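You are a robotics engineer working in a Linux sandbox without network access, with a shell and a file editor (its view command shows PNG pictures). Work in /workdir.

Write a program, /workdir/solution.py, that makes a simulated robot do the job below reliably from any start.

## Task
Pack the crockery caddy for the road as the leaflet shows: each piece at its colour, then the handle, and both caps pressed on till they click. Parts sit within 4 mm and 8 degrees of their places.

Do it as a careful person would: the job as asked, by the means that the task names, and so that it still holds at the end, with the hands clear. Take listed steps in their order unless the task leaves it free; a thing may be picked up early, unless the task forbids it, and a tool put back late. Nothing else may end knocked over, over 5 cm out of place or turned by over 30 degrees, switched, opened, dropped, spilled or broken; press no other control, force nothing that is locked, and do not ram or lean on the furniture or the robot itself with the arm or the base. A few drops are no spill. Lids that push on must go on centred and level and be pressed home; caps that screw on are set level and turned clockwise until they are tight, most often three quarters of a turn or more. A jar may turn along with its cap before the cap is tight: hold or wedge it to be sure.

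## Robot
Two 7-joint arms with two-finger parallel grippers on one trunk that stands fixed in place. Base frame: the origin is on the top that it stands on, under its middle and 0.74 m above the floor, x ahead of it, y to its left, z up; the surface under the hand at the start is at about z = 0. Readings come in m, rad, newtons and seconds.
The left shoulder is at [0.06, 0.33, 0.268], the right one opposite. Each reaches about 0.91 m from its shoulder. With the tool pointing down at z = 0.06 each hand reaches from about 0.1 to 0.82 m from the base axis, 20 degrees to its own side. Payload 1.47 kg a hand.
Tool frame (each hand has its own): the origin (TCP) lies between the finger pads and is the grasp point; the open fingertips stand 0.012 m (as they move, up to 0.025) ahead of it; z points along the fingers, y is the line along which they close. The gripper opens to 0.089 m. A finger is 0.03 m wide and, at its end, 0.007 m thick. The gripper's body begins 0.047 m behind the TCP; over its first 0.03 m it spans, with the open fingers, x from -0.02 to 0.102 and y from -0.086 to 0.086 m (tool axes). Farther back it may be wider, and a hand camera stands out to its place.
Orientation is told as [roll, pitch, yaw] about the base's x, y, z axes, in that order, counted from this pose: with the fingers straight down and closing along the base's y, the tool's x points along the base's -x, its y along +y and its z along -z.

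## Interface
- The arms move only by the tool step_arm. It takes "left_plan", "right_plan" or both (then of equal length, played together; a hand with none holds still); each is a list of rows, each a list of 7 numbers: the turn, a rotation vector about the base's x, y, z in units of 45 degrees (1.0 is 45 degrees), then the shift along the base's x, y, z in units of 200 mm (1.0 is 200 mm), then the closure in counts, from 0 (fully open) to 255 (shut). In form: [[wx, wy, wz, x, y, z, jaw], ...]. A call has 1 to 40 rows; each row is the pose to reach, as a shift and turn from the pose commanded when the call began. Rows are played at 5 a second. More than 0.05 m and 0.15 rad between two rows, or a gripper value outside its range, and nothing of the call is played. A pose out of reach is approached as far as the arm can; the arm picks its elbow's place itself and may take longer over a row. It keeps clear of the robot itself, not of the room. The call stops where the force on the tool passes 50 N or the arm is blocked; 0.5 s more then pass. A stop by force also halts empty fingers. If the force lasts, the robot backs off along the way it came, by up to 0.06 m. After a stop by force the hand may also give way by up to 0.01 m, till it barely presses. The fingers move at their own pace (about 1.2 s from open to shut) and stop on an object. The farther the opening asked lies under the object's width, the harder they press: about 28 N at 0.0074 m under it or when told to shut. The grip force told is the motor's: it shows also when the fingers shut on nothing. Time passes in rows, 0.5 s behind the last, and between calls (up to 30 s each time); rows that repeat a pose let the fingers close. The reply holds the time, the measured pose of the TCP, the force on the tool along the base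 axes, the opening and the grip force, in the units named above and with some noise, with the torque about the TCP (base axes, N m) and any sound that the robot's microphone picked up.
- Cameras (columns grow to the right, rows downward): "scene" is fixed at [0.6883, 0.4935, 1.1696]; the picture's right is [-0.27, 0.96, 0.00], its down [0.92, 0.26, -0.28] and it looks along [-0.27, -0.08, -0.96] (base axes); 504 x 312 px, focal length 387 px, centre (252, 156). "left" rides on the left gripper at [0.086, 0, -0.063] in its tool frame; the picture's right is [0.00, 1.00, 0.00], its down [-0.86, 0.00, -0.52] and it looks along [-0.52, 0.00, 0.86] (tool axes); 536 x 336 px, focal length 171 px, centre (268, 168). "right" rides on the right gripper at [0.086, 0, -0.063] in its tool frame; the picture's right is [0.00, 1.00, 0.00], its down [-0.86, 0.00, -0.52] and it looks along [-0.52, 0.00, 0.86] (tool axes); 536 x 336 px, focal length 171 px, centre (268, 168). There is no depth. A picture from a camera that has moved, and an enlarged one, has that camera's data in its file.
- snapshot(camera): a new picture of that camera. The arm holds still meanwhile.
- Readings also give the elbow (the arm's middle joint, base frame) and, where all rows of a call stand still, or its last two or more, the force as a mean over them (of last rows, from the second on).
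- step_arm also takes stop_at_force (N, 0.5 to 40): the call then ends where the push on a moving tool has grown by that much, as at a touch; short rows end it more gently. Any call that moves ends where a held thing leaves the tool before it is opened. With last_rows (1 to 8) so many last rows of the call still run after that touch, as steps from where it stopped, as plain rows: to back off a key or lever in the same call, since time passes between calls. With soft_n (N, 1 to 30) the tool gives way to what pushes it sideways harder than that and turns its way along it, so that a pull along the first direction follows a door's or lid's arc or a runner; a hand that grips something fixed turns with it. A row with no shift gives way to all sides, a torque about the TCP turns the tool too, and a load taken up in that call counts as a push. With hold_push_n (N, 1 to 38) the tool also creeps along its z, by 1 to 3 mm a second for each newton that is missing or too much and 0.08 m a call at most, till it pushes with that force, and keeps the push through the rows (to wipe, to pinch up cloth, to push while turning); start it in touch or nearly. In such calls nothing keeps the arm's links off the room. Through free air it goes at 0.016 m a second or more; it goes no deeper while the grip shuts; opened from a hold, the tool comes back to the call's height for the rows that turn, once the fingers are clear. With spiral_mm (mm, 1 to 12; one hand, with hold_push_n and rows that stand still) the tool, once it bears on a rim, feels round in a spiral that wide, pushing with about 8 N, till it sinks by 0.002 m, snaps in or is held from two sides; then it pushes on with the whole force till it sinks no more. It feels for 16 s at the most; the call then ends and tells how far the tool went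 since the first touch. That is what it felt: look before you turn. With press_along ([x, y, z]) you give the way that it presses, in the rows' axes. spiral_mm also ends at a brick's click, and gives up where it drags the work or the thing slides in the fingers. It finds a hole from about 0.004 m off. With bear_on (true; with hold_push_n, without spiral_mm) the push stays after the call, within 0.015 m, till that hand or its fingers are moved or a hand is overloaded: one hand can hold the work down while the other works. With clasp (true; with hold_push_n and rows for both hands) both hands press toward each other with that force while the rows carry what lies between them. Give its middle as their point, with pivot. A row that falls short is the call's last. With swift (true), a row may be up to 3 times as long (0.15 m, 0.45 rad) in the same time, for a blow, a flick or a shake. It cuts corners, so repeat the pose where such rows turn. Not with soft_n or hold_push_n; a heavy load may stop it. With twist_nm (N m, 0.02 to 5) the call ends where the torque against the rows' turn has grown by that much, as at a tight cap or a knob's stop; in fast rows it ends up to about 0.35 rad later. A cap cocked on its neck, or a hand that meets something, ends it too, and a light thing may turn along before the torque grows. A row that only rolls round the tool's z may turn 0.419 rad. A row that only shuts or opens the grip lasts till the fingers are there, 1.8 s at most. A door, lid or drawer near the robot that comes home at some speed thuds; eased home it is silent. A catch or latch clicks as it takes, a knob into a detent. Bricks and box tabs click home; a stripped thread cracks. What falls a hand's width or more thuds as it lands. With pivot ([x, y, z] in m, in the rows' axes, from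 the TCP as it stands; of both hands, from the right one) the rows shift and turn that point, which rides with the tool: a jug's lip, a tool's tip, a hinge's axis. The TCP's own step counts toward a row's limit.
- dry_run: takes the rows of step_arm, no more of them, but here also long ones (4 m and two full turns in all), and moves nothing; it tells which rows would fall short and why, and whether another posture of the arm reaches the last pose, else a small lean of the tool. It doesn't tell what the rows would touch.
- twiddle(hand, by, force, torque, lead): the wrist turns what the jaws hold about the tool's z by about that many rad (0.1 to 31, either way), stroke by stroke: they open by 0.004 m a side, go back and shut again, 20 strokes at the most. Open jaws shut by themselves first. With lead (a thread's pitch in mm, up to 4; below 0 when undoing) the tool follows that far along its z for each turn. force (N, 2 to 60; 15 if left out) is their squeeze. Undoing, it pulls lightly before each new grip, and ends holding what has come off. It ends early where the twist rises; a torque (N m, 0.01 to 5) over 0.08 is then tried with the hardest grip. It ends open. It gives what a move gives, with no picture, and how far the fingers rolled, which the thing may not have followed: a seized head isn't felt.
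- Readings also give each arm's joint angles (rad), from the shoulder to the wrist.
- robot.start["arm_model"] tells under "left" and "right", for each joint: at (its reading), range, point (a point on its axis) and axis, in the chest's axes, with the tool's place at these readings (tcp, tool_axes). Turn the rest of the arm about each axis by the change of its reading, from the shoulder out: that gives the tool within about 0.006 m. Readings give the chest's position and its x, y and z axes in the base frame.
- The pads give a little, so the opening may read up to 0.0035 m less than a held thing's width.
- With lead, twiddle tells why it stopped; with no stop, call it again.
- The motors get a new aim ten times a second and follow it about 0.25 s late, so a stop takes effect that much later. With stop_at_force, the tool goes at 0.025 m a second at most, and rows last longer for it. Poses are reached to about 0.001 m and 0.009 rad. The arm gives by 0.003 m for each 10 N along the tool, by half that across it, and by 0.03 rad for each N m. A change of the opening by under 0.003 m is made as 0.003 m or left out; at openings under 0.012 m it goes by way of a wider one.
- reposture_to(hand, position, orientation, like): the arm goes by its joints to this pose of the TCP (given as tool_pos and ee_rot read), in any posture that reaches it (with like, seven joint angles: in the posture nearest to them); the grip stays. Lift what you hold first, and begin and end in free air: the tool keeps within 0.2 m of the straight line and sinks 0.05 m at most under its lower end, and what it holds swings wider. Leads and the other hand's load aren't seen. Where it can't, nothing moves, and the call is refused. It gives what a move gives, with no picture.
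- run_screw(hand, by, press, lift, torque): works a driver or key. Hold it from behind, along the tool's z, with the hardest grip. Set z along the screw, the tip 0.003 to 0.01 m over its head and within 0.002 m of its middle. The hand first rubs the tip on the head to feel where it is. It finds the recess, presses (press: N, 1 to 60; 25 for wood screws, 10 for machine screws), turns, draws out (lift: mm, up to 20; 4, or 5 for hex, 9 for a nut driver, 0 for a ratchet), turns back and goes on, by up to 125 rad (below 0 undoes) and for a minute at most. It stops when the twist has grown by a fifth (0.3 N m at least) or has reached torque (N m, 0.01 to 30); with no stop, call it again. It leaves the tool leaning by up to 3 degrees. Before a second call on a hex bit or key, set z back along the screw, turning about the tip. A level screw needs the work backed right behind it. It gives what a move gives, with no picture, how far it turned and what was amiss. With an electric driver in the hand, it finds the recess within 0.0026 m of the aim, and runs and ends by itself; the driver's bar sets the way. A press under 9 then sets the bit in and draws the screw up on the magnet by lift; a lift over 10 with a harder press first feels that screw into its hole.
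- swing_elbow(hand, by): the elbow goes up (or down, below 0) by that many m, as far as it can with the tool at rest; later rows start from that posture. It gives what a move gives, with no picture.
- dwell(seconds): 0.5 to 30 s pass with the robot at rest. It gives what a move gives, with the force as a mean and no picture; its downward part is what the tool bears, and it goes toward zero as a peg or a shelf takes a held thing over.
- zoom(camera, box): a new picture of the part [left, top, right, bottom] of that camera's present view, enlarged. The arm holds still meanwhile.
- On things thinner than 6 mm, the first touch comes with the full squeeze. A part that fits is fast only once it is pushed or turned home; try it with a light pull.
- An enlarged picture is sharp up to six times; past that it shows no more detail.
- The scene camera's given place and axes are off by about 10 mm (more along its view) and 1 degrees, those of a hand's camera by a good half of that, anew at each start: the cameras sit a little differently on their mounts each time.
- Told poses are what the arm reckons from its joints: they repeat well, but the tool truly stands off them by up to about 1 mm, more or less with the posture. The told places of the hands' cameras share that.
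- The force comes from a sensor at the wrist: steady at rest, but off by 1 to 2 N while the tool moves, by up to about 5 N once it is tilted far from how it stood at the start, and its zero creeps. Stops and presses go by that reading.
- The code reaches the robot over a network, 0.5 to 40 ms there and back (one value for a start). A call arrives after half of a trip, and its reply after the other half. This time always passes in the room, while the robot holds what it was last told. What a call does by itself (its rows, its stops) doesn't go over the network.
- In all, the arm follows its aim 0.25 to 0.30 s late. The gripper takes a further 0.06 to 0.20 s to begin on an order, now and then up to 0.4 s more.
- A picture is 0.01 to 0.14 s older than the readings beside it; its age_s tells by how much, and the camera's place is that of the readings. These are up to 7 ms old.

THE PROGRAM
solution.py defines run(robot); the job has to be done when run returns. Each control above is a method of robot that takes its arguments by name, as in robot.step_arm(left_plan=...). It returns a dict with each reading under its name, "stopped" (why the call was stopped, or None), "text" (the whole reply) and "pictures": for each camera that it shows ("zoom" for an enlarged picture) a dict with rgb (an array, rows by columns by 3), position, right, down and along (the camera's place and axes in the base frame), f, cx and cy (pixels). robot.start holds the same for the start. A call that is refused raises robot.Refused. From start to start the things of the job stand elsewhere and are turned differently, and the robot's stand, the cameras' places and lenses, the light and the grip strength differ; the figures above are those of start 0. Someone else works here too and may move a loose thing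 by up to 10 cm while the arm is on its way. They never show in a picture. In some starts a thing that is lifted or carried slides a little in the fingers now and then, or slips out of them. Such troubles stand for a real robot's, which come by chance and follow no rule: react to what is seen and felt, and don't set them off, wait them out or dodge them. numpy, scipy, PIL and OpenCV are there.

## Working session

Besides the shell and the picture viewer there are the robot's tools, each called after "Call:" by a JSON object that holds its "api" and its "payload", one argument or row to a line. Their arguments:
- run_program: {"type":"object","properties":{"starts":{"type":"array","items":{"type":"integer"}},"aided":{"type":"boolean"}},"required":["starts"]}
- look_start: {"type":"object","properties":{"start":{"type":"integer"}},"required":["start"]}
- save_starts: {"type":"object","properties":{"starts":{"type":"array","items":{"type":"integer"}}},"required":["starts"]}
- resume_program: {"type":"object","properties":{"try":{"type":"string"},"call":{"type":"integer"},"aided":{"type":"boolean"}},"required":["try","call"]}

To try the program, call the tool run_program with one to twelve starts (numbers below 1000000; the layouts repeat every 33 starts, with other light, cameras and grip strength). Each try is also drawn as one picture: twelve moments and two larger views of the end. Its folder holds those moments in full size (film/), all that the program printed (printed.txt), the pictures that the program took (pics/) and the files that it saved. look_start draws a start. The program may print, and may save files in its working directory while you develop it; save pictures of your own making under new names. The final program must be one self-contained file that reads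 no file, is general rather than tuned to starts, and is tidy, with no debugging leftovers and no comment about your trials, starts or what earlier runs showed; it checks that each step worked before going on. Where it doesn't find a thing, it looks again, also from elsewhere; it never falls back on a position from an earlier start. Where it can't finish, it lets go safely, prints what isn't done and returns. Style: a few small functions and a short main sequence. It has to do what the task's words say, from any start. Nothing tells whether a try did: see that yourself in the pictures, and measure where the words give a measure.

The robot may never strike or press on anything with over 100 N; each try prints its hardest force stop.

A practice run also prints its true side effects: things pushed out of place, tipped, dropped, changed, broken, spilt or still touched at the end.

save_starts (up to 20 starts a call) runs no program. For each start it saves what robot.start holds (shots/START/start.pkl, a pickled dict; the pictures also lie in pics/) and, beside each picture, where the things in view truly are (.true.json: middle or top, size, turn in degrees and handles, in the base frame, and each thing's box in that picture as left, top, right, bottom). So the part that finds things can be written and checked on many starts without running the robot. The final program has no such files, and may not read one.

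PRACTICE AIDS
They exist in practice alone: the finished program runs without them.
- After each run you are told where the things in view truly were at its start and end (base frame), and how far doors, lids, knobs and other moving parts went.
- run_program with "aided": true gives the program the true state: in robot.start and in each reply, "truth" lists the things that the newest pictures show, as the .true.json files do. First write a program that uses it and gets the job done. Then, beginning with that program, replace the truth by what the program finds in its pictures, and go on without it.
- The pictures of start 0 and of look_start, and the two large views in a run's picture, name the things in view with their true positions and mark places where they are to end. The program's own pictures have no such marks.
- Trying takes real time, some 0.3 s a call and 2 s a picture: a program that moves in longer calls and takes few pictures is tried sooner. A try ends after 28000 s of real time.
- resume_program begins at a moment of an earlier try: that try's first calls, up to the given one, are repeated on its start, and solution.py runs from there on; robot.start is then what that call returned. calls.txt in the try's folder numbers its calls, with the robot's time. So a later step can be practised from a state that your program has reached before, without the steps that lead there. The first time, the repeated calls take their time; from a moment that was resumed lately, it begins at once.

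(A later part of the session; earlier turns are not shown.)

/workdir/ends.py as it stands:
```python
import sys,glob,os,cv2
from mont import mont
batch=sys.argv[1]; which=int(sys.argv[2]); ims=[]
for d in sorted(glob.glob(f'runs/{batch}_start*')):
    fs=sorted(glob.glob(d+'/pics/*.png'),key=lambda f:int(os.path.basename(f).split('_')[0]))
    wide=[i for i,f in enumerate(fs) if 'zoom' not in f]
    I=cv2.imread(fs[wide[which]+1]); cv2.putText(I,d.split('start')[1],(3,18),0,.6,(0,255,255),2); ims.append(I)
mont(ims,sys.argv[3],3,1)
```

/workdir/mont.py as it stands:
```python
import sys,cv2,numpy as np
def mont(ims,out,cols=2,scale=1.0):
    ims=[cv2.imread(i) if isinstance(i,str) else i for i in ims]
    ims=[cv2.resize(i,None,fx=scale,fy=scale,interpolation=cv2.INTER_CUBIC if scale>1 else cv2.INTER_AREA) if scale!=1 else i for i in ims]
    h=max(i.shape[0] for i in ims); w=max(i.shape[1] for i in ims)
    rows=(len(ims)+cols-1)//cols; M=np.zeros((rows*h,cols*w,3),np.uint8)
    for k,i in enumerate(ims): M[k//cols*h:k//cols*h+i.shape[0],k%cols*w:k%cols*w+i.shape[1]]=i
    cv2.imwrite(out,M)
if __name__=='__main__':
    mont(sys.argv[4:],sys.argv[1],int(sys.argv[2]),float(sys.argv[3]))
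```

Call:
{"api": "run_program", "payload": {
  "starts": [1035,1036,1037,1038,1039,1040,1041,1042,1043,1044,1045,1046]
}}

```text
start 1035: the program ran to its end; ended at 1226 s after 962 calls; force stops 0; side effects: none; picture: runs/029_start1035/film.png
truly, at the start (base frame, m): red picnic plate middle [0.197, 0.03, 0.089], turned 96.0 degrees; red picnic cup middle [0.262, 0.675, 0.043], turned -23.0 degrees; red egg cup middle [0.178, -0.126, 0.019], turned -56.0 degrees; red picnic spoon middle [0.515, 0.464, 0.073], turned 10.0 degrees; yellow picnic plate middle [0.205, -0.041, 0.089], turned 96.0 degrees; yellow picnic cup middle [0.314, 0.536, 0.043], turned 123.0 degrees; yellow egg cup middle [0.352, -0.12, 0.019], turned -127.0 degrees; yellow picnic spoon middle [0.264, 0.76, 0.073], turned -158.0 degrees; green picnic plate middle [0.193, 0.066, 0.089], turned 96.0 degrees; green picnic cup middle [0.204, 0.55, 0.043], turned 105.0 degrees; green egg cup middle [0.41, 0.004, 0.019], turned -176.0 degrees; green picnic spoon middle [0.368, 0.662, 0.073], turned -69.0 degrees; blue picnic plate middle [0.201, -0.006, 0.089], turned 96.0 degrees; blue picnic cup middle [0.455, 0.746, 0.043], turned 17.0 degrees; blue egg cup middle [0.47, 0.089, 0.019], turned 46.0 degrees; blue picnic spoon middle [0.421, 0.823, 0.073], turned -72.0 degrees
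truly, at the end (base frame, m): red picnic plate middle [0.268, 0.244, 0.092], turned 175.0 degrees; red picnic cup middle [0.219, 0.174, 0.051], turned 31.0 degrees; red egg cup middle [0.424, 0.176, 0.027], turned 4.0 degrees; red picnic spoon middle [0.378, 0.247, 0.081], turned 90.0 degrees; yellow picnic plate middle [0.269, 0.28, 0.092], turned 179.0 degrees; yellow picnic cup middle [0.293, 0.175, 0.051], turned 124.0 degrees; yellow egg cup middle [0.366, 0.175, 0.027], turned -100.0 degrees; yellow picnic spoon middle [0.379, 0.283, 0.081], turned 89.0 degrees; green picnic plate middle [0.269, 0.317, 0.092], turned -174.0 degrees; green picnic cup middle [0.294, 0.425, 0.051], turned 97.0 degrees; green egg cup middle [0.366, 0.426, 0.027], turned -53.0 degrees; green picnic spoon middle [0.379, 0.318, 0.081], turned 90.0 degrees; blue picnic plate middle [0.269, 0.352, 0.092], turned 179.0 degrees; blue picnic cup middle [0.22, 0.426, 0.051], turned 147.0 degrees; blue egg cup middle [0.424, 0.426, 0.027], turned 92.0 degrees; blue picnic spoon middle [0.378, 0.353, 0.081], turned 90.0 degrees
not done: nothing

start 1036: the program ran to its end; ended at 1188 s after 917 calls; force stops 0; side effects: none; picture: runs/029_start1036/film.png
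truly, at the start (base frame, m): red picnic plate middle [0.188, -0.02, 0.089], turned 53.0 degrees; red picnic cup middle [0.29, 0.783, 0.043], turned 155.0 degrees; red egg cup middle [0.491, -0.062, 0.019], turned 43.0 degrees; red picnic spoon middle [0.176, 0.665, 0.073], turned -161.0 degrees; yellow picnic plate middle [0.145, -0.077, 0.089], turned 53.0 degrees; yellow picnic cup middle [0.3, 0.513, 0.043], turned -84.0 degrees; yellow egg cup middle [0.429, 0.046, 0.019], turned 140.0 degrees; yellow picnic spoon middle [0.512, 0.458, 0.073], turned -135.0 degrees; green picnic plate middle [0.21, 0.009, 0.089], turned 53.0 degrees; green picnic cup middle [0.412, 0.743, 0.043], turned -138.0 degrees; green egg cup middle [0.363, -0.036, 0.019], turned -95.0 degrees; green picnic spoon middle [0.163, 0.59, 0.073], turned 174.0 degrees; blue picnic plate middle [0.167, -0.048, 0.089], turned 53.0 degrees; blue picnic cup middle [0.263, 0.647, 0.043], turned 35.0 degrees; blue egg cup middle [0.51, 0.102, 0.019], turned 105.0 degrees; blue picnic spoon middle [0.165, 0.718, 0.073], turned -139.0 degrees
truly, at the end (base frame, m): red picnic plate middle [0.267, 0.244, 0.092], turned 176.0 degrees; red picnic cup middle [0.218, 0.175, 0.051], turned -44.0 degrees; red egg cup middle [0.424, 0.176, 0.027], turned 67.0 degrees; red picnic spoon middle [0.378, 0.246, 0.081], turned 90.0 degrees; yellow picnic plate middle [0.268, 0.28, 0.092], turned 179.0 degrees; yellow picnic cup middle [0.293, 0.174, 0.051], turned -169.0 degrees; yellow egg cup middle [0.365, 0.176, 0.027], turned -174.0 degrees; yellow picnic spoon middle [0.378, 0.282, 0.081], turned 90.0 degrees; green picnic plate middle [0.27, 0.316, 0.092], turned 179.0 degrees; green picnic cup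 middle [0.294, 0.425, 0.051], turned -179.0 degrees; green egg cup middle [0.365, 0.426, 0.027], turned -72.0 degrees; green picnic spoon middle [0.378, 0.318, 0.081], turned 90.0 degrees; blue picnic plate middle [0.267, 0.352, 0.092], turned 178.0 degrees; blue picnic cup middle [0.22, 0.426, 0.051], turned 155.0 degrees; blue egg cup middle [0.424, 0.426, 0.027], turned 112.0 degrees; blue picnic spoon middle [0.379, 0.355, 0.081], turned 90.0 degrees
not done: nothing

start 1037: the program ran to its end; ended at 1318 s after 1102 calls; force stops 0; side effects: none; picture: runs/029_start1037/film.png
truly, at the start (base frame, m): red picnic plate middle [0.2, 0.036, 0.089], turned 94.0 degrees; red picnic cup middle [0.185, 0.556, 0.043], turned 63.0 degrees; red egg cup middle [0.449, 0.076, 0.019], turned -102.0 degrees; red picnic spoon middle [0.542, 0.428, 0.073], turned 178.0 degrees; yellow picnic plate middle [0.205, -0.036, 0.089], turned 94.0 degrees; yellow picnic cup middle [0.181, 0.654, 0.043], turned 164.0 degrees; yellow egg cup middle [0.413, 0.0, 0.019], turned -125.0 degrees; yellow picnic spoon middle [0.425, 0.784, 0.073], turned 140.0 degrees; green picnic plate middle [0.197, 0.072, 0.089], turned 94.0 degrees; green picnic cup middle [0.257, 0.775, 0.043], turned 67.0 degrees; green egg cup middle [0.443, -0.154, 0.019], turned 17.0 degrees; green picnic spoon middle [0.512, 0.508, 0.073], turned -60.0 degrees; blue picnic plate middle [0.203, 0.0, 0.089], turned 94.0 degrees; blue picnic cup middle [0.344, 0.549, 0.043], turned 111.0 degrees; blue egg cup middle [0.262, -0.125, 0.019], turned 158.0 degrees; blue picnic spoon middle [0.468, 0.709, 0.073], turned -83.0 degrees
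truly, at the end (base frame, m): red picnic plate middle [0.268, 0.244, 0.092], turned 177.0 degrees; red picnic cup middle [0.219, 0.174, 0.051], turned -84.0 degrees; red egg cup middle [0.423, 0.175, 0.027], turned -30.0 degrees; red picnic spoon middle [0.378, 0.246, 0.081], turned 90.0 degrees; yellow picnic plate middle [0.267, 0.28, 0.092], turned 179.0 degrees; yellow picnic cup middle [0.293, 0.174, 0.051], turned 165.0 degrees; yellow egg cup middle [0.365, 0.176, 0.027], turned -137.0 degrees; yellow picnic spoon middle [0.379, 0.283, 0.081], turned 90.0 degrees; green picnic plate middle [0.268, 0.316, 0.092], turned 178.0 degrees; green picnic cup middle [0.293, 0.426, 0.051], turned 15.0 degrees; green egg cup middle [0.366, 0.426, 0.027], turned -14.0 degrees; green picnic spoon middle [0.378, 0.318, 0.081], turned 90.0 degrees; blue picnic plate middle [0.268, 0.353, 0.092], turned -174.0 degrees; blue picnic cup middle [0.22, 0.426, 0.051], turned 102.0 degrees; blue egg cup middle [0.422, 0.425, 0.027], turned -150.0 degrees; blue picnic spoon middle [0.378, 0.354, 0.081], turned 91.0 degrees
blue plate: a plate is not where it was
blue plate: a plate is not where it was
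not done: nothing

start 1038: the program ran to its end; ended at 1154 s after 922 calls; force stops 0; side effects: none; picture: runs/029_start1038/film.png
truly, at the start (base frame, m): red picnic plate middle [0.216, 0.013, 0.089], turned 113.0 degrees; red picnic cup middle [0.513, 0.641, 0.043], turned -68.0 degrees; red egg cup middle [0.384, -0.194, 0.019], turned 40.0 degrees; red picnic spoon middle [0.186, 0.523, 0.073], turned 167.0 degrees; yellow picnic plate middle [0.244, -0.053, 0.089], turned 113.0 degrees; yellow picnic cup middle [0.46, 0.794, 0.043], turned 157.0 degrees; yellow egg cup middle [0.496, 0.043, 0.019], turned 170.0 degrees; yellow picnic spoon middle [0.365, 0.622, 0.073], turned -140.0 degrees; green picnic plate middle [0.202, 0.046, 0.089], turned 113.0 degrees; green picnic cup middle [0.197, 0.695, 0.043], turned 64.0 degrees; green egg cup middle [0.466, -0.135, 0.019], turned 89.0 degrees; green picnic spoon middle [0.317, 0.576, 0.073], turned -48.0 degrees; blue picnic plate middle [0.23, -0.02, 0.089], turned 113.0 degrees; blue picnic cup middle [0.321, 0.749, 0.043], turned -102.0 degrees; blue egg cup middle [0.49, -0.047, 0.019], turned -154.0 degrees; blue picnic spoon middle [0.363, 0.51, 0.073], turned 95.0 degrees
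truly, at the end (base frame, m): red picnic plate middle [0.268, 0.245, 0.092], turned -178.0 degrees; red picnic cup middle [0.219, 0.174, 0.051], turned -157.0 degrees; red egg cup middle [0.423, 0.176, 0.027], turned 159.0 degrees; red picnic spoon middle [0.378, 0.246, 0.081], turned 90.0 degrees; yellow picnic plate middle [0.269, 0.28, 0.092], turned 176.0 degrees; yellow picnic cup middle [0.294, 0.175, 0.051], turned 174.0 degrees; yellow egg cup middle [0.365, 0.176, 0.027], turned 98.0 degrees; yellow picnic spoon middle [0.379, 0.282, 0.081], turned 90.0 degrees; green picnic plate middle [0.269, 0.316, 0.092], turned 178.0 degrees; green picnic cup middle [0.293, 0.426, 0.051], turned 62.0 degrees; green egg cup middle [0.365, 0.426, 0.027], turned -126.0 degrees; green picnic spoon middle [0.379, 0.318, 0.081], turned 91.0 degrees; blue picnic plate middle [0.269, 0.353, 0.092], turned -172.0 degrees; blue picnic cup middle [0.219, 0.424, 0.051], turned -180.0 degrees; blue egg cup middle [0.423, 0.425, 0.027], turned -174.0 degrees; blue picnic spoon middle [0.379, 0.355, 0.081], turned 90.0 degrees
not done: nothing

start 1039: the program ran to its end; ended at 1202 s after 963 calls; force stops 0; side effects: none; picture: runs/029_start1039/film.png
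truly, at the start (base frame, m): red picnic plate middle [0.268, -0.036, 0.089], turned 66.0 degrees; red picnic cup middle [0.413, 0.807, 0.043], turned 107.0 degrees; red egg cup middle [0.305, 0.099, 0.019], turned 177.0 degrees; red picnic spoon middle [0.357, 0.735, 0.073], turned -131.0 degrees; yellow picnic plate middle [0.239, -0.102, 0.089], turned 66.0 degrees; yellow picnic cup middle [0.202, 0.585, 0.043], turned 162.0 degrees; yellow egg cup middle [0.419, -0.181, 0.019], turned -18.0 degrees; yellow picnic spoon middle [0.236, 0.827, 0.073], turned 135.0 degrees; green picnic plate middle [0.283, -0.003, 0.089], turned 66.0 degrees; green picnic cup middle [0.224, 0.706, 0.043], turned -106.0 degrees; green egg cup middle [0.435, -0.071, 0.019], turned -135.0 degrees; green picnic spoon middle [0.547, 0.454, 0.073], turned 12.0 degrees; blue picnic plate middle [0.254, -0.069, 0.089], turned 66.0 degrees; blue picnic cup middle [0.511, 0.562, 0.043], turned -131.0 degrees; blue egg cup middle [0.413, 0.057, 0.019], turned 178.0 degrees; blue picnic spoon middle [0.523, 0.662, 0.073], turned -105.0 degrees
truly, at the end (base frame, m): red picnic plate middle [0.267, 0.244, 0.092], turned 179.0 degrees; red picnic cup middle [0.219, 0.174, 0.051], turned 31.0 degrees; red egg cup middle [0.423, 0.176, 0.027], turned -114.0 degrees; red picnic spoon middle [0.379, 0.245, 0.081], turned 90.0 degrees; yellow picnic plate middle [0.268, 0.28, 0.092], turned 179.0 degrees; yellow picnic cup middle [0.294, 0.174, 0.051], turned 142.0 degrees; yellow egg cup middle [0.366, 0.175, 0.027], turned -42.0 degrees; yellow picnic spoon middle [0.378, 0.282, 0.081], turned 90.0 degrees; green picnic plate middle [0.267, 0.316, 0.092], turned 179.0 degrees; green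 picnic cup middle [0.292, 0.425, 0.051], turned -5.0 degrees; green egg cup middle [0.365, 0.425, 0.027], turned -110.0 degrees; green picnic spoon middle [0.378, 0.318, 0.081], turned 90.0 degrees; blue picnic plate middle [0.266, 0.352, 0.092], turned 178.0 degrees; blue picnic cup middle [0.22, 0.426, 0.051], turned 163.0 degrees; blue egg cup middle [0.423, 0.425, 0.027], turned 172.0 degrees; blue picnic spoon middle [0.378, 0.355, 0.081], turned 90.0 degrees
not done: nothing

start 1040: the program ran to its end; ended at 1199 s after 970 calls; force stops 0; side effects: none; picture: runs/029_start1040/film.png
truly, at the start (base frame, m): red picnic plate middle [0.265, 0.009, 0.089], turned 100.0 degrees; red picnic cup middle [0.192, 0.752, 0.043], turned 86.0 degrees; red egg cup middle [0.489, -0.168, 0.019], turned 52.0 degrees; red picnic spoon middle [0.529, 0.328, 0.073], turned 175.0 degrees; yellow picnic plate middle [0.276, -0.062, 0.089], turned 100.0 degrees; yellow picnic cup middle [0.293, 0.845, 0.043], turned 75.0 degrees; yellow egg cup middle [0.423, -0.01, 0.019], turned 171.0 degrees; yellow picnic spoon middle [0.461, 0.724, 0.073], turned -79.0 degrees; green picnic plate middle [0.259, 0.044, 0.089], turned 100.0 degrees; green picnic cup middle [0.189, 0.541, 0.043], turned -10.0 degrees; green egg cup middle [0.404, 0.075, 0.019], turned -104.0 degrees; green picnic spoon middle [0.268, 0.599, 0.073], turned 24.0 degrees; blue picnic plate middle [0.271, -0.027, 0.089], turned 100.0 degrees; blue picnic cup middle [0.344, 0.632, 0.043], turned 66.0 degrees; blue egg cup middle [0.505, 0.09, 0.019], turned 64.0 degrees; blue picnic spoon middle [0.401, 0.731, 0.073], turned -163.0 degrees
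truly, at the end (base frame, m): red picnic plate middle [0.268, 0.244, 0.092], turned 172.0 degrees; red picnic cup middle [0.22, 0.176, 0.051], turned -152.0 degrees; red egg cup middle [0.424, 0.176, 0.027], turned 154.0 degrees; red picnic spoon middle [0.378, 0.246, 0.081], turned 91.0 degrees; yellow picnic plate middle [0.268, 0.28, 0.092], turned 178.0 degrees; yellow picnic cup middle [0.293, 0.175, 0.051], turned 33.0 degrees; yellow egg cup middle [0.366, 0.175, 0.027], turned -178.0 degrees; yellow picnic spoon middle [0.378, 0.283, 0.081], turned 90.0 degrees; green picnic plate middle [0.27, 0.316, 0.092], turned 178.0 degrees; green picnic cup middle [0.292, 0.426, 0.051], turned -101.0 degrees; green egg cup middle [0.366, 0.425, 0.027], turned -44.0 degrees; green picnic spoon middle [0.378, 0.319, 0.081], turned 90.0 degrees; blue picnic plate middle [0.268, 0.352, 0.092], turned 178.0 degrees; blue picnic cup middle [0.218, 0.426, 0.051], turned -159.0 degrees; blue egg cup middle [0.424, 0.426, 0.027], turned 117.0 degrees; blue picnic spoon middle [0.378, 0.355, 0.081], turned 90.0 degrees
not done: nothing

start 1041: the program ran to its end; ended at 1167 s after 922 calls; force stops 0; side effects: none; picture: runs/029_start1041/film.png
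truly, at the start (base frame, m): red picnic plate middle [0.275, -0.001, 0.089], turned 104.0 degrees; red picnic cup middle [0.267, 0.67, 0.043], turned -62.0 degrees; red egg cup middle [0.433, 0.055, 0.019], turned 103.0 degrees; red picnic spoon middle [0.337, 0.784, 0.073], turned 104.0 degrees; yellow picnic plate middle [0.292, -0.07, 0.089], turned 104.0 degrees; yellow picnic cup middle [0.476, 0.816, 0.043], turned -80.0 degrees; yellow egg cup middle [0.446, -0.075, 0.019], turned -167.0 degrees; yellow picnic spoon middle [0.284, 0.75, 0.073], turned 129.0 degrees; green picnic plate middle [0.267, 0.034, 0.089], turned 104.0 degrees; green picnic cup middle [0.242, 0.544, 0.043], turned 97.0 degrees; green egg cup middle [0.381, -0.169, 0.019], turned 156.0 degrees; green picnic spoon middle [0.474, 0.752, 0.073], turned -80.0 degrees; blue picnic plate middle [0.284, -0.035, 0.089], turned 104.0 degrees; blue picnic cup middle [0.213, 0.81, 0.043], turned -117.0 degrees; blue egg cup middle [0.471, -0.168, 0.019], turned 33.0 degrees; blue picnic spoon middle [0.481, 0.476, 0.073], turned -25.0 degrees
truly, at the end (base frame, m): red picnic plate middle [0.267, 0.244, 0.092], turned 175.0 degrees; red picnic cup middle [0.219, 0.174, 0.051], turned -102.0 degrees; red egg cup middle [0.424, 0.174, 0.027], turned 85.0 degrees; red picnic spoon middle [0.379, 0.247, 0.081], turned 90.0 degrees; yellow picnic plate middle [0.266, 0.28, 0.092], turned 178.0 degrees; yellow picnic cup middle [0.293, 0.176, 0.051], turned 111.0 degrees; yellow egg cup middle [0.365, 0.174, 0.027], turned 146.0 degrees; yellow picnic spoon middle [0.378, 0.282, 0.081], turned 90.0 degrees; green picnic plate middle [0.268, 0.316, 0.092], turned 179.0 degrees; green picnic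 cup middle [0.294, 0.424, 0.051], turned 70.0 degrees; green egg cup middle [0.366, 0.425, 0.027], turned -2.0 degrees; green picnic spoon middle [0.377, 0.317, 0.081], turned 90.0 degrees; blue picnic plate middle [0.267, 0.352, 0.092], turned 179.0 degrees; blue picnic cup middle [0.219, 0.427, 0.051], turned -118.0 degrees; blue egg cup middle [0.424, 0.425, 0.027], turned -8.0 degrees; blue picnic spoon middle [0.379, 0.355, 0.081], turned 90.0 degrees
not done: nothing

start 1042: the program ran to its end; ended at 1195 s after 930 calls; force stops 0; side effects: none; picture: runs/029_start1042/film.png
truly, at the start (base frame, m): red picnic plate middle [0.205, -0.008, 0.089], turned 120.0 degrees; red picnic cup middle [0.451, 0.79, 0.043], turned 92.0 degrees; red egg cup middle [0.392, 0.011, 0.019], turned 81.0 degrees; red picnic spoon middle [0.206, 0.623, 0.073], turned 114.0 degrees; yellow picnic plate middle [0.24, -0.071, 0.089], turned 120.0 degrees; yellow picnic cup middle [0.335, 0.574, 0.043], turned 98.0 degrees; yellow egg cup middle [0.35, -0.181, 0.019], turned 71.0 degrees; yellow picnic spoon middle [0.385, 0.729, 0.073], turned -5.0 degrees; green picnic plate middle [0.187, 0.023, 0.089], turned 120.0 degrees; green picnic cup middle [0.256, 0.536, 0.043], turned 91.0 degrees; green egg cup middle [0.492, -0.148, 0.019], turned 84.0 degrees; green picnic spoon middle [0.157, 0.526, 0.073], turned -168.0 degrees; blue picnic plate middle [0.222, -0.04, 0.089], turned 120.0 degrees; blue picnic cup middle [0.211, 0.806, 0.043], turned -39.0 degrees; blue egg cup middle [0.418, -0.091, 0.019], turned 11.0 degrees; blue picnic spoon middle [0.454, 0.656, 0.077], turned 146.0 degrees
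truly, at the end (base frame, m): red picnic plate middle [0.266, 0.245, 0.092], turned 179.0 degrees; red picnic cup middle [0.219, 0.174, 0.051], turned 9.0 degrees; red egg cup middle [0.422, 0.175, 0.027], turned 11.0 degrees; red picnic spoon middle [0.379, 0.247, 0.081], turned 90.0 degrees; yellow picnic plate middle [0.267, 0.28, 0.092], turned 179.0 degrees; yellow picnic cup middle [0.294, 0.175, 0.051], turned 73.0 degrees; yellow egg cup middle [0.366, 0.176, 0.027], turned 76.0 degrees; yellow picnic spoon middle [0.379, 0.282, 0.081], turned 90.0 degrees; green picnic plate middle [0.27, 0.316, 0.092], turned 178.0 degrees; green picnic cup middle [0.293, 0.426, 0.051], turned 134.0 degrees; green egg cup middle [0.366, 0.426, 0.027], turned 60.0 degrees; green picnic spoon middle [0.378, 0.318, 0.081], turned 90.0 degrees; blue picnic plate middle [0.266, 0.352, 0.092], turned 179.0 degrees; blue picnic cup middle [0.218, 0.426, 0.051], turned 50.0 degrees; blue egg cup middle [0.423, 0.425, 0.027], turned 11.0 degrees; blue picnic spoon middle [0.379, 0.355, 0.081], turned 90.0 degrees
not done: nothing

start 1043: the program ran to its end; ended at 1182 s after 934 calls; force stops 0; side effects: none; picture: runs/029_start1043/film.png
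truly, at the start (base frame, m): red picnic plate middle [0.196, 0.001, 0.089], turned 90.0 degrees; red picnic cup middle [0.285, 0.835, 0.043], turned 173.0 degrees; red egg cup middle [0.488, -0.095, 0.019], turned -100.0 degrees; red picnic spoon middle [0.365, 0.626, 0.073], turned 154.0 degrees; yellow picnic plate middle [0.195, -0.071, 0.089], turned 90.0 degrees; yellow picnic cup middle [0.519, 0.619, 0.043], turned -46.0 degrees; yellow egg cup middle [0.333, -0.006, 0.019], turned -52.0 degrees; yellow picnic spoon middle [0.178, 0.701, 0.073], turned -162.0 degrees; green picnic plate middle [0.196, 0.037, 0.089], turned 90.0 degrees; green picnic cup middle [0.284, 0.625, 0.043], turned 21.0 degrees; green egg cup middle [0.47, 0.074, 0.019], turned -49.0 degrees; green picnic spoon middle [0.477, 0.714, 0.073], turned -9.0 degrees; blue picnic plate middle [0.196, -0.035, 0.089], turned 90.0 degrees; blue picnic cup middle [0.241, 0.524, 0.043], turned 126.0 degrees; blue egg cup middle [0.5, 0.164, 0.019], turned 75.0 degrees; blue picnic spoon middle [0.336, 0.533, 0.073], turned -119.0 degrees
truly, at the end (base frame, m): red picnic plate middle [0.27, 0.244, 0.092], turned 179.0 degrees; red picnic cup middle [0.219, 0.176, 0.051], turned 76.0 degrees; red egg cup middle [0.423, 0.175, 0.027], turned -69.0 degrees; red picnic spoon middle [0.378, 0.246, 0.081], turned 90.0 degrees; yellow picnic plate middle [0.27, 0.28, 0.092], turned 179.0 degrees; yellow picnic cup middle [0.294, 0.175, 0.051], turned -40.0 degrees; yellow egg cup middle [0.365, 0.175, 0.027], turned -67.0 degrees; yellow picnic spoon middle [0.379, 0.282, 0.081], turned 90.0 degrees; green picnic plate middle [0.269, 0.316, 0.092], turned 178.0 degrees; green picnic cup middle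 [0.293, 0.426, 0.051], turned -38.0 degrees; green egg cup middle [0.366, 0.425, 0.027], turned 53.0 degrees; green picnic spoon middle [0.379, 0.317, 0.081], turned 90.0 degrees; blue picnic plate middle [0.269, 0.352, 0.092], turned 178.0 degrees; blue picnic cup middle [0.22, 0.425, 0.051], turned 90.0 degrees; blue egg cup middle [0.424, 0.425, 0.027], turned 99.0 degrees; blue picnic spoon middle [0.378, 0.354, 0.081], turned 90.0 degrees
not done: nothing

start 1044: the program ran to its end; ended at 1436 s after 1170 calls; force stops 0; side effects: none; picture: runs/029_start1044/film.png
truly, at the start (base frame, m): red picnic plate middle [0.224, 0.052, 0.089], turned 85.0 degrees; red picnic cup middle [0.198, 0.803, 0.043], turned -157.0 degrees; red egg cup middle [0.441, 0.085, 0.019], turned 60.0 degrees; red picnic spoon middle [0.458, 0.733, 0.073], turned 75.0 degrees; yellow picnic plate middle [0.218, -0.019, 0.089], turned 85.0 degrees; yellow picnic cup middle [0.265, 0.526, 0.043], turned -138.0 degrees; yellow egg cup middle [0.408, 0.002, 0.019], turned 95.0 degrees; yellow picnic spoon middle [0.51, 0.623, 0.073], turned -98.0 degrees; green picnic plate middle [0.227, 0.088, 0.089], turned 85.0 degrees; green picnic cup middle [0.323, 0.626, 0.043], turned 67.0 degrees; green egg cup middle [0.485, -0.132, 0.019], turned 96.0 degrees; green picnic spoon middle [0.541, 0.559, 0.073], turned -163.0 degrees; blue picnic plate middle [0.221, 0.017, 0.089], turned 85.0 degrees; blue picnic cup middle [0.361, 0.815, 0.043], turned 163.0 degrees; blue egg cup middle [0.542, 0.09, 0.019], turned 37.0 degrees; blue picnic spoon middle [0.349, 0.725, 0.073], turned -154.0 degrees
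truly, at the end (base frame, m): red picnic plate middle [0.266, 0.244, 0.092], turned 179.0 degrees; red picnic cup middle [0.219, 0.174, 0.051], turned 41.0 degrees; red egg cup middle [0.422, 0.176, 0.027], turned 130.0 degrees; red picnic spoon middle [0.378, 0.246, 0.081], turned 90.0 degrees; yellow picnic plate middle [0.267, 0.28, 0.092], turned 177.0 degrees; yellow picnic cup middle [0.292, 0.175, 0.051], turned 176.0 degrees; yellow egg cup middle [0.366, 0.175, 0.027], turned 91.0 degrees; yellow picnic spoon middle [0.377, 0.281, 0.081], turned 90.0 degrees; green picnic plate middle [0.267, 0.316, 0.092], turned 179.0 degrees; green picnic cup middle [0.293, 0.426, 0.051], turned 176.0 degrees; green egg cup middle [0.364, 0.425, 0.027], turned 56.0 degrees; green picnic spoon middle [0.379, 0.319, 0.081], turned 90.0 degrees; blue picnic plate middle [0.267, 0.352, 0.092], turned 178.0 degrees; blue picnic cup middle [0.219, 0.425, 0.051], turned 147.0 degrees; blue egg cup middle [0.423, 0.426, 0.027], turned -4.0 degrees; blue picnic spoon middle [0.379, 0.354, 0.081], turned 90.0 degrees
yellow spoon: it slipped out of the fingers
not done: nothing

start 1045: the program ran to its end; ended at 1180 s after 934 calls; force stops 0; side effects: none; picture: runs/029_start1045/film.png
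truly, at the start (base frame, m): red picnic plate middle [0.297, -0.008, 0.089], turned 96.0 degrees; red picnic cup middle [0.2, 0.563, 0.043], turned 174.0 degrees; red egg cup middle [0.437, 0.033, 0.019], turned -97.0 degrees; red picnic spoon middle [0.363, 0.498, 0.073], turned 70.0 degrees; yellow picnic plate middle [0.305, -0.08, 0.089], turned 96.0 degrees; yellow picnic cup middle [0.383, 0.83, 0.043], turned 119.0 degrees; yellow egg cup middle [0.461, -0.043, 0.019], turned 91.0 degrees; yellow picnic spoon middle [0.278, 0.562, 0.073], turned -166.0 degrees; green picnic plate middle [0.293, 0.028, 0.089], turned 96.0 degrees; green picnic cup middle [0.121, 0.436, 0.043], turned 131.0 degrees; green egg cup middle [0.502, -0.148, 0.019], turned 74.0 degrees; green picnic spoon middle [0.185, 0.692, 0.073], turned 177.0 degrees; blue picnic plate middle [0.301, -0.044, 0.089], turned 96.0 degrees; blue picnic cup middle [0.342, 0.669, 0.043], turned -175.0 degrees; blue egg cup middle [0.508, 0.045, 0.019], turned -171.0 degrees; blue picnic spoon middle [0.494, 0.501, 0.073], turned -96.0 degrees
truly, at the end (base frame, m): red picnic plate middle [0.268, 0.244, 0.092], turned 178.0 degrees; red picnic cup middle [0.219, 0.176, 0.051], turned -55.0 degrees; red egg cup middle [0.424, 0.175, 0.027], turned -128.0 degrees; red picnic spoon middle [0.379, 0.245, 0.081], turned 90.0 degrees; yellow picnic plate middle [0.269, 0.28, 0.092], turned 179.0 degrees; yellow picnic cup middle [0.294, 0.175, 0.051], turned 129.0 degrees; yellow egg cup middle [0.365, 0.175, 0.027], turned 98.0 degrees; yellow picnic spoon middle [0.378, 0.282, 0.081], turned 90.0 degrees; green picnic plate middle [0.269, 0.316, 0.092], turned 179.0 degrees; green picnic cup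 middle [0.292, 0.425, 0.051], turned 70.0 degrees; green egg cup middle [0.366, 0.425, 0.027], turned 11.0 degrees; green picnic spoon middle [0.379, 0.319, 0.081], turned 91.0 degrees; blue picnic plate middle [0.269, 0.352, 0.092], turned 179.0 degrees; blue picnic cup middle [0.219, 0.427, 0.051], turned -116.0 degrees; blue egg cup middle [0.423, 0.425, 0.027], turned -115.0 degrees; blue picnic spoon middle [0.379, 0.354, 0.081], turned 90.0 degrees
not done: nothing

start 1046: the program ran to its end; ended at 1185 s after 932 calls; force stops 0; side effects: none; picture: runs/029_start1046/film.png
truly, at the start (base frame, m): red picnic plate middle [0.237, 0.02, 0.089], turned 105.0 degrees; red picnic cup middle [0.171, 0.562, 0.043], turned 86.0 degrees; red egg cup middle [0.083, -0.076, 0.019], turned 129.0 degrees; red picnic spoon middle [0.236, 0.609, 0.073], turned -27.0 degrees; yellow picnic plate middle [0.255, -0.05, 0.089], turned 105.0 degrees; yellow picnic cup middle [0.425, 0.746, 0.043], turned 177.0 degrees; yellow egg cup middle [0.447, 0.148, 0.019], turned 71.0 degrees; yellow picnic spoon middle [0.241, 0.5, 0.073], turned 132.0 degrees; green picnic plate middle [0.228, 0.055, 0.089], turned 105.0 degrees; green picnic cup middle [0.285, 0.815, 0.043], turned -64.0 degrees; green egg cup middle [0.439, -0.11, 0.019], turned -72.0 degrees; green picnic spoon middle [0.19, 0.497, 0.073], turned 66.0 degrees; blue picnic plate middle [0.246, -0.015, 0.089], turned 105.0 degrees; blue picnic cup middle [0.156, 0.664, 0.043], turned -108.0 degrees; blue egg cup middle [0.364, -0.167, 0.019], turned -171.0 degrees; blue picnic spoon middle [0.346, 0.497, 0.073], turned -65.0 degrees
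truly, at the end (base frame, m): red picnic plate middle [0.226, 0.234, 0.092], turned 173.0 degrees; red picnic cup middle [0.172, 0.169, 0.051], turned -178.0 degrees; red egg cup middle [0.375, 0.153, 0.027], turned 146.0 degrees; red picnic spoon middle [0.336, 0.228, 0.081], turned 86.0 degrees; yellow picnic plate middle [0.227, 0.27, 0.092], turned 174.0 degrees; yellow picnic cup middle [0.245, 0.163, 0.051], turned 46.0 degrees; yellow egg cup middle [0.317, 0.158, 0.027], turned 55.0 degrees; yellow picnic spoon middle [0.339, 0.262, 0.081], turned 86.0 degrees; green picnic plate middle [0.232, 0.306, 0.092], turned 173.0 degrees; green picnic cup middle [0.265, 0.413, 0.051], turned -14.0 degrees; green egg cup middle [0.336, 0.407, 0.027], turned -87.0 degrees; green picnic spoon middle [0.342, 0.299, 0.081], turned 86.0 degrees; blue picnic plate middle [0.234, 0.342, 0.092], turned 171.0 degrees; blue picnic cup middle [0.191, 0.419, 0.051], turned -56.0 degrees; blue egg cup middle [0.395, 0.402, 0.027], turned -107.0 degrees; blue picnic spoon middle [0.344, 0.335, 0.081], turned 86.0 degrees
not done: nothing
```

```bash
cd /workdir; OMP_NUM_THREADS=1 python measure.py 029; python ends.py 029 -1 v/a.png; python ends.py 029 -3 v/b.png
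```

```text
1035 0.73 rp 1.0mm 0.7° s0.7 | yp 3.1mm 0.9° s0.7 | gp 2.5mm 1.7° s0.6 | bp 2.5mm 0.3° s0.8 | sp 0.5mm 0.6° s0.6 | h 2.7mm 1.1° s0.6 | rc 1.1mm(z+0.4) 1.7° s0.8 | lc 1.0mm(z-0.1) 0.4° s0.8
1036 0.71 rp 1.6mm 0.7° s0.7 | yp 1.6mm 0.5° s0.7 | gp 2.2mm 1.7° s0.6 | bp 2.1mm 0.4° s0.8 | sp 1.0mm 1.4° s0.6 | h 0.5mm 0.5° s0.6 | rc 1.3mm(z+0.8) 1.0° s0.8 | lc 1.5mm(z+0.2) 0.8° s0.8
1037 0.73 rp 0.8mm 0.4° s0.7 | yp 1.9mm 0.6° s0.7 | gp 0.6mm 1.0° s0.7 | bp 0.9mm 0.8° s0.8 | sp 0.9mm 0.9° s0.7 | h 3.6mm 2.0° s0.5 | rc 1.6mm(z+0.9) 0.8° s0.8 | lc 1.7mm(z+0.1) 0.9° s0.8
1038 0.62 rp 0.5mm 0.4° s0.7 | yp 1.9mm 1.1° s0.7 | gp 2.4mm 2.9° s0.6 | bp 1.2mm 0.8° s0.7 | sp 1.5mm 2.2° s0.6 | h 2.7mm 1.7° s0.6 | rc 1.0mm(z+0.4) 1.1° s0.8 | lc 1.6mm(z+0.0) 1.0° s0.8
1039 0.73 rp 1.3mm 0.3° s0.8 | yp 1.6mm 0.4° s0.7 | gp 1.5mm 1.6° s0.7 | bp 2.7mm 0.8° s0.8 | sp 0.5mm 0.6° s0.7 | h 0.5mm 1.5° s0.5 | rc 1.5mm(z+1.1) 1.3° s0.8 | lc 2.1mm(z+0.3) 1.1° s0.7
1040 0.70 rp 1.4mm 0.9° s0.7 | yp 4.2mm 1.9° s0.7 | gp 3.3mm 3.0° s0.7 | bp 2.2mm 0.6° s0.8 | sp 0.8mm 3.0° s0.6 | h 3.1mm 2.8° s0.6 | rc 1.4mm(z+0.3) 0.9° s0.8 | lc 2.4mm(z+1.1) 1.3° s0.8
1041 0.72 rp 1.4mm 0.8° s0.7 | yp 1.9mm 0.4° s0.7 | gp 1.3mm 1.9° s0.7 | bp 2.2mm 0.4° s0.8 | sp 0.5mm 0.2° s0.7 | h 1.5mm 0.8° s0.6 | rc 0.9mm(z+0.7) 0.5° s0.8 | lc 1.8mm(z-0.0) 0.7° s0.8
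1042 0.66 rp 1.9mm 0.4° s0.7 | yp 1.3mm 0.5° s0.6 | gp 3.8mm 3.4° s0.6 | bp 2.3mm 0.5° s0.7 | sp 1.3mm 1.3° s0.6 | h 3.3mm 1.8° s0.6 | rc 1.4mm(z+0.5) 1.0° s0.7 | lc 1.7mm(z-0.1) 0.9° s0.8
1043 0.70 rp 1.9mm 0.2° s0.7 | yp 3.6mm 0.8° s0.7 | gp 2.1mm 2.5° s0.6 | bp 2.4mm 0.4° s0.8 | sp 1.5mm 2.0° s0.6 | h 3.2mm 1.4° s0.6 | rc 1.3mm(z+1.0) 0.6° s0.8 | lc 1.7mm(z+0.8) 0.6° s0.8
1044 0.70 rp 2.0mm 0.2° s0.7 | yp 2.1mm 0.5° s0.7 | gp 1.1mm 1.8° s0.7 | bp 1.9mm 0.6° s0.8 | sp 0.9mm 1.1° s0.7 | h 2.6mm 1.4° s0.6 | rc 0.9mm(z+0.3) 1.4° s0.8 | lc 1.6mm(z+0.3) 0.3° s0.7
1045 0.78 rp 1.0mm 0.3° s0.7 | yp 1.8mm 0.5° s0.8 | gp 1.1mm 1.2° s0.7 | bp 2.0mm 0.3° s0.8 | sp 0.5mm 0.6° s0.7 | h 0.8mm 0.7° s0.7 | rc 0.8mm(z+0.6) 1.3° s0.8 | lc 1.0mm(z+0.1) 1.3° s0.7
1046 0.72 rp 1.6mm 0.4° s0.7 | yp 1.7mm 0.4° s0.7 | gp 1.4mm 0.8° s0.7 | bp 2.2mm 0.7° s0.7 | sp 1.1mm 2.5° s0.7 | h 2.3mm 1.5° s0.6 | rc 1.1mm(z+0.6) 1.2° s0.8 | lc 1.8mm(z+1.2) 1.3° s0.8
```

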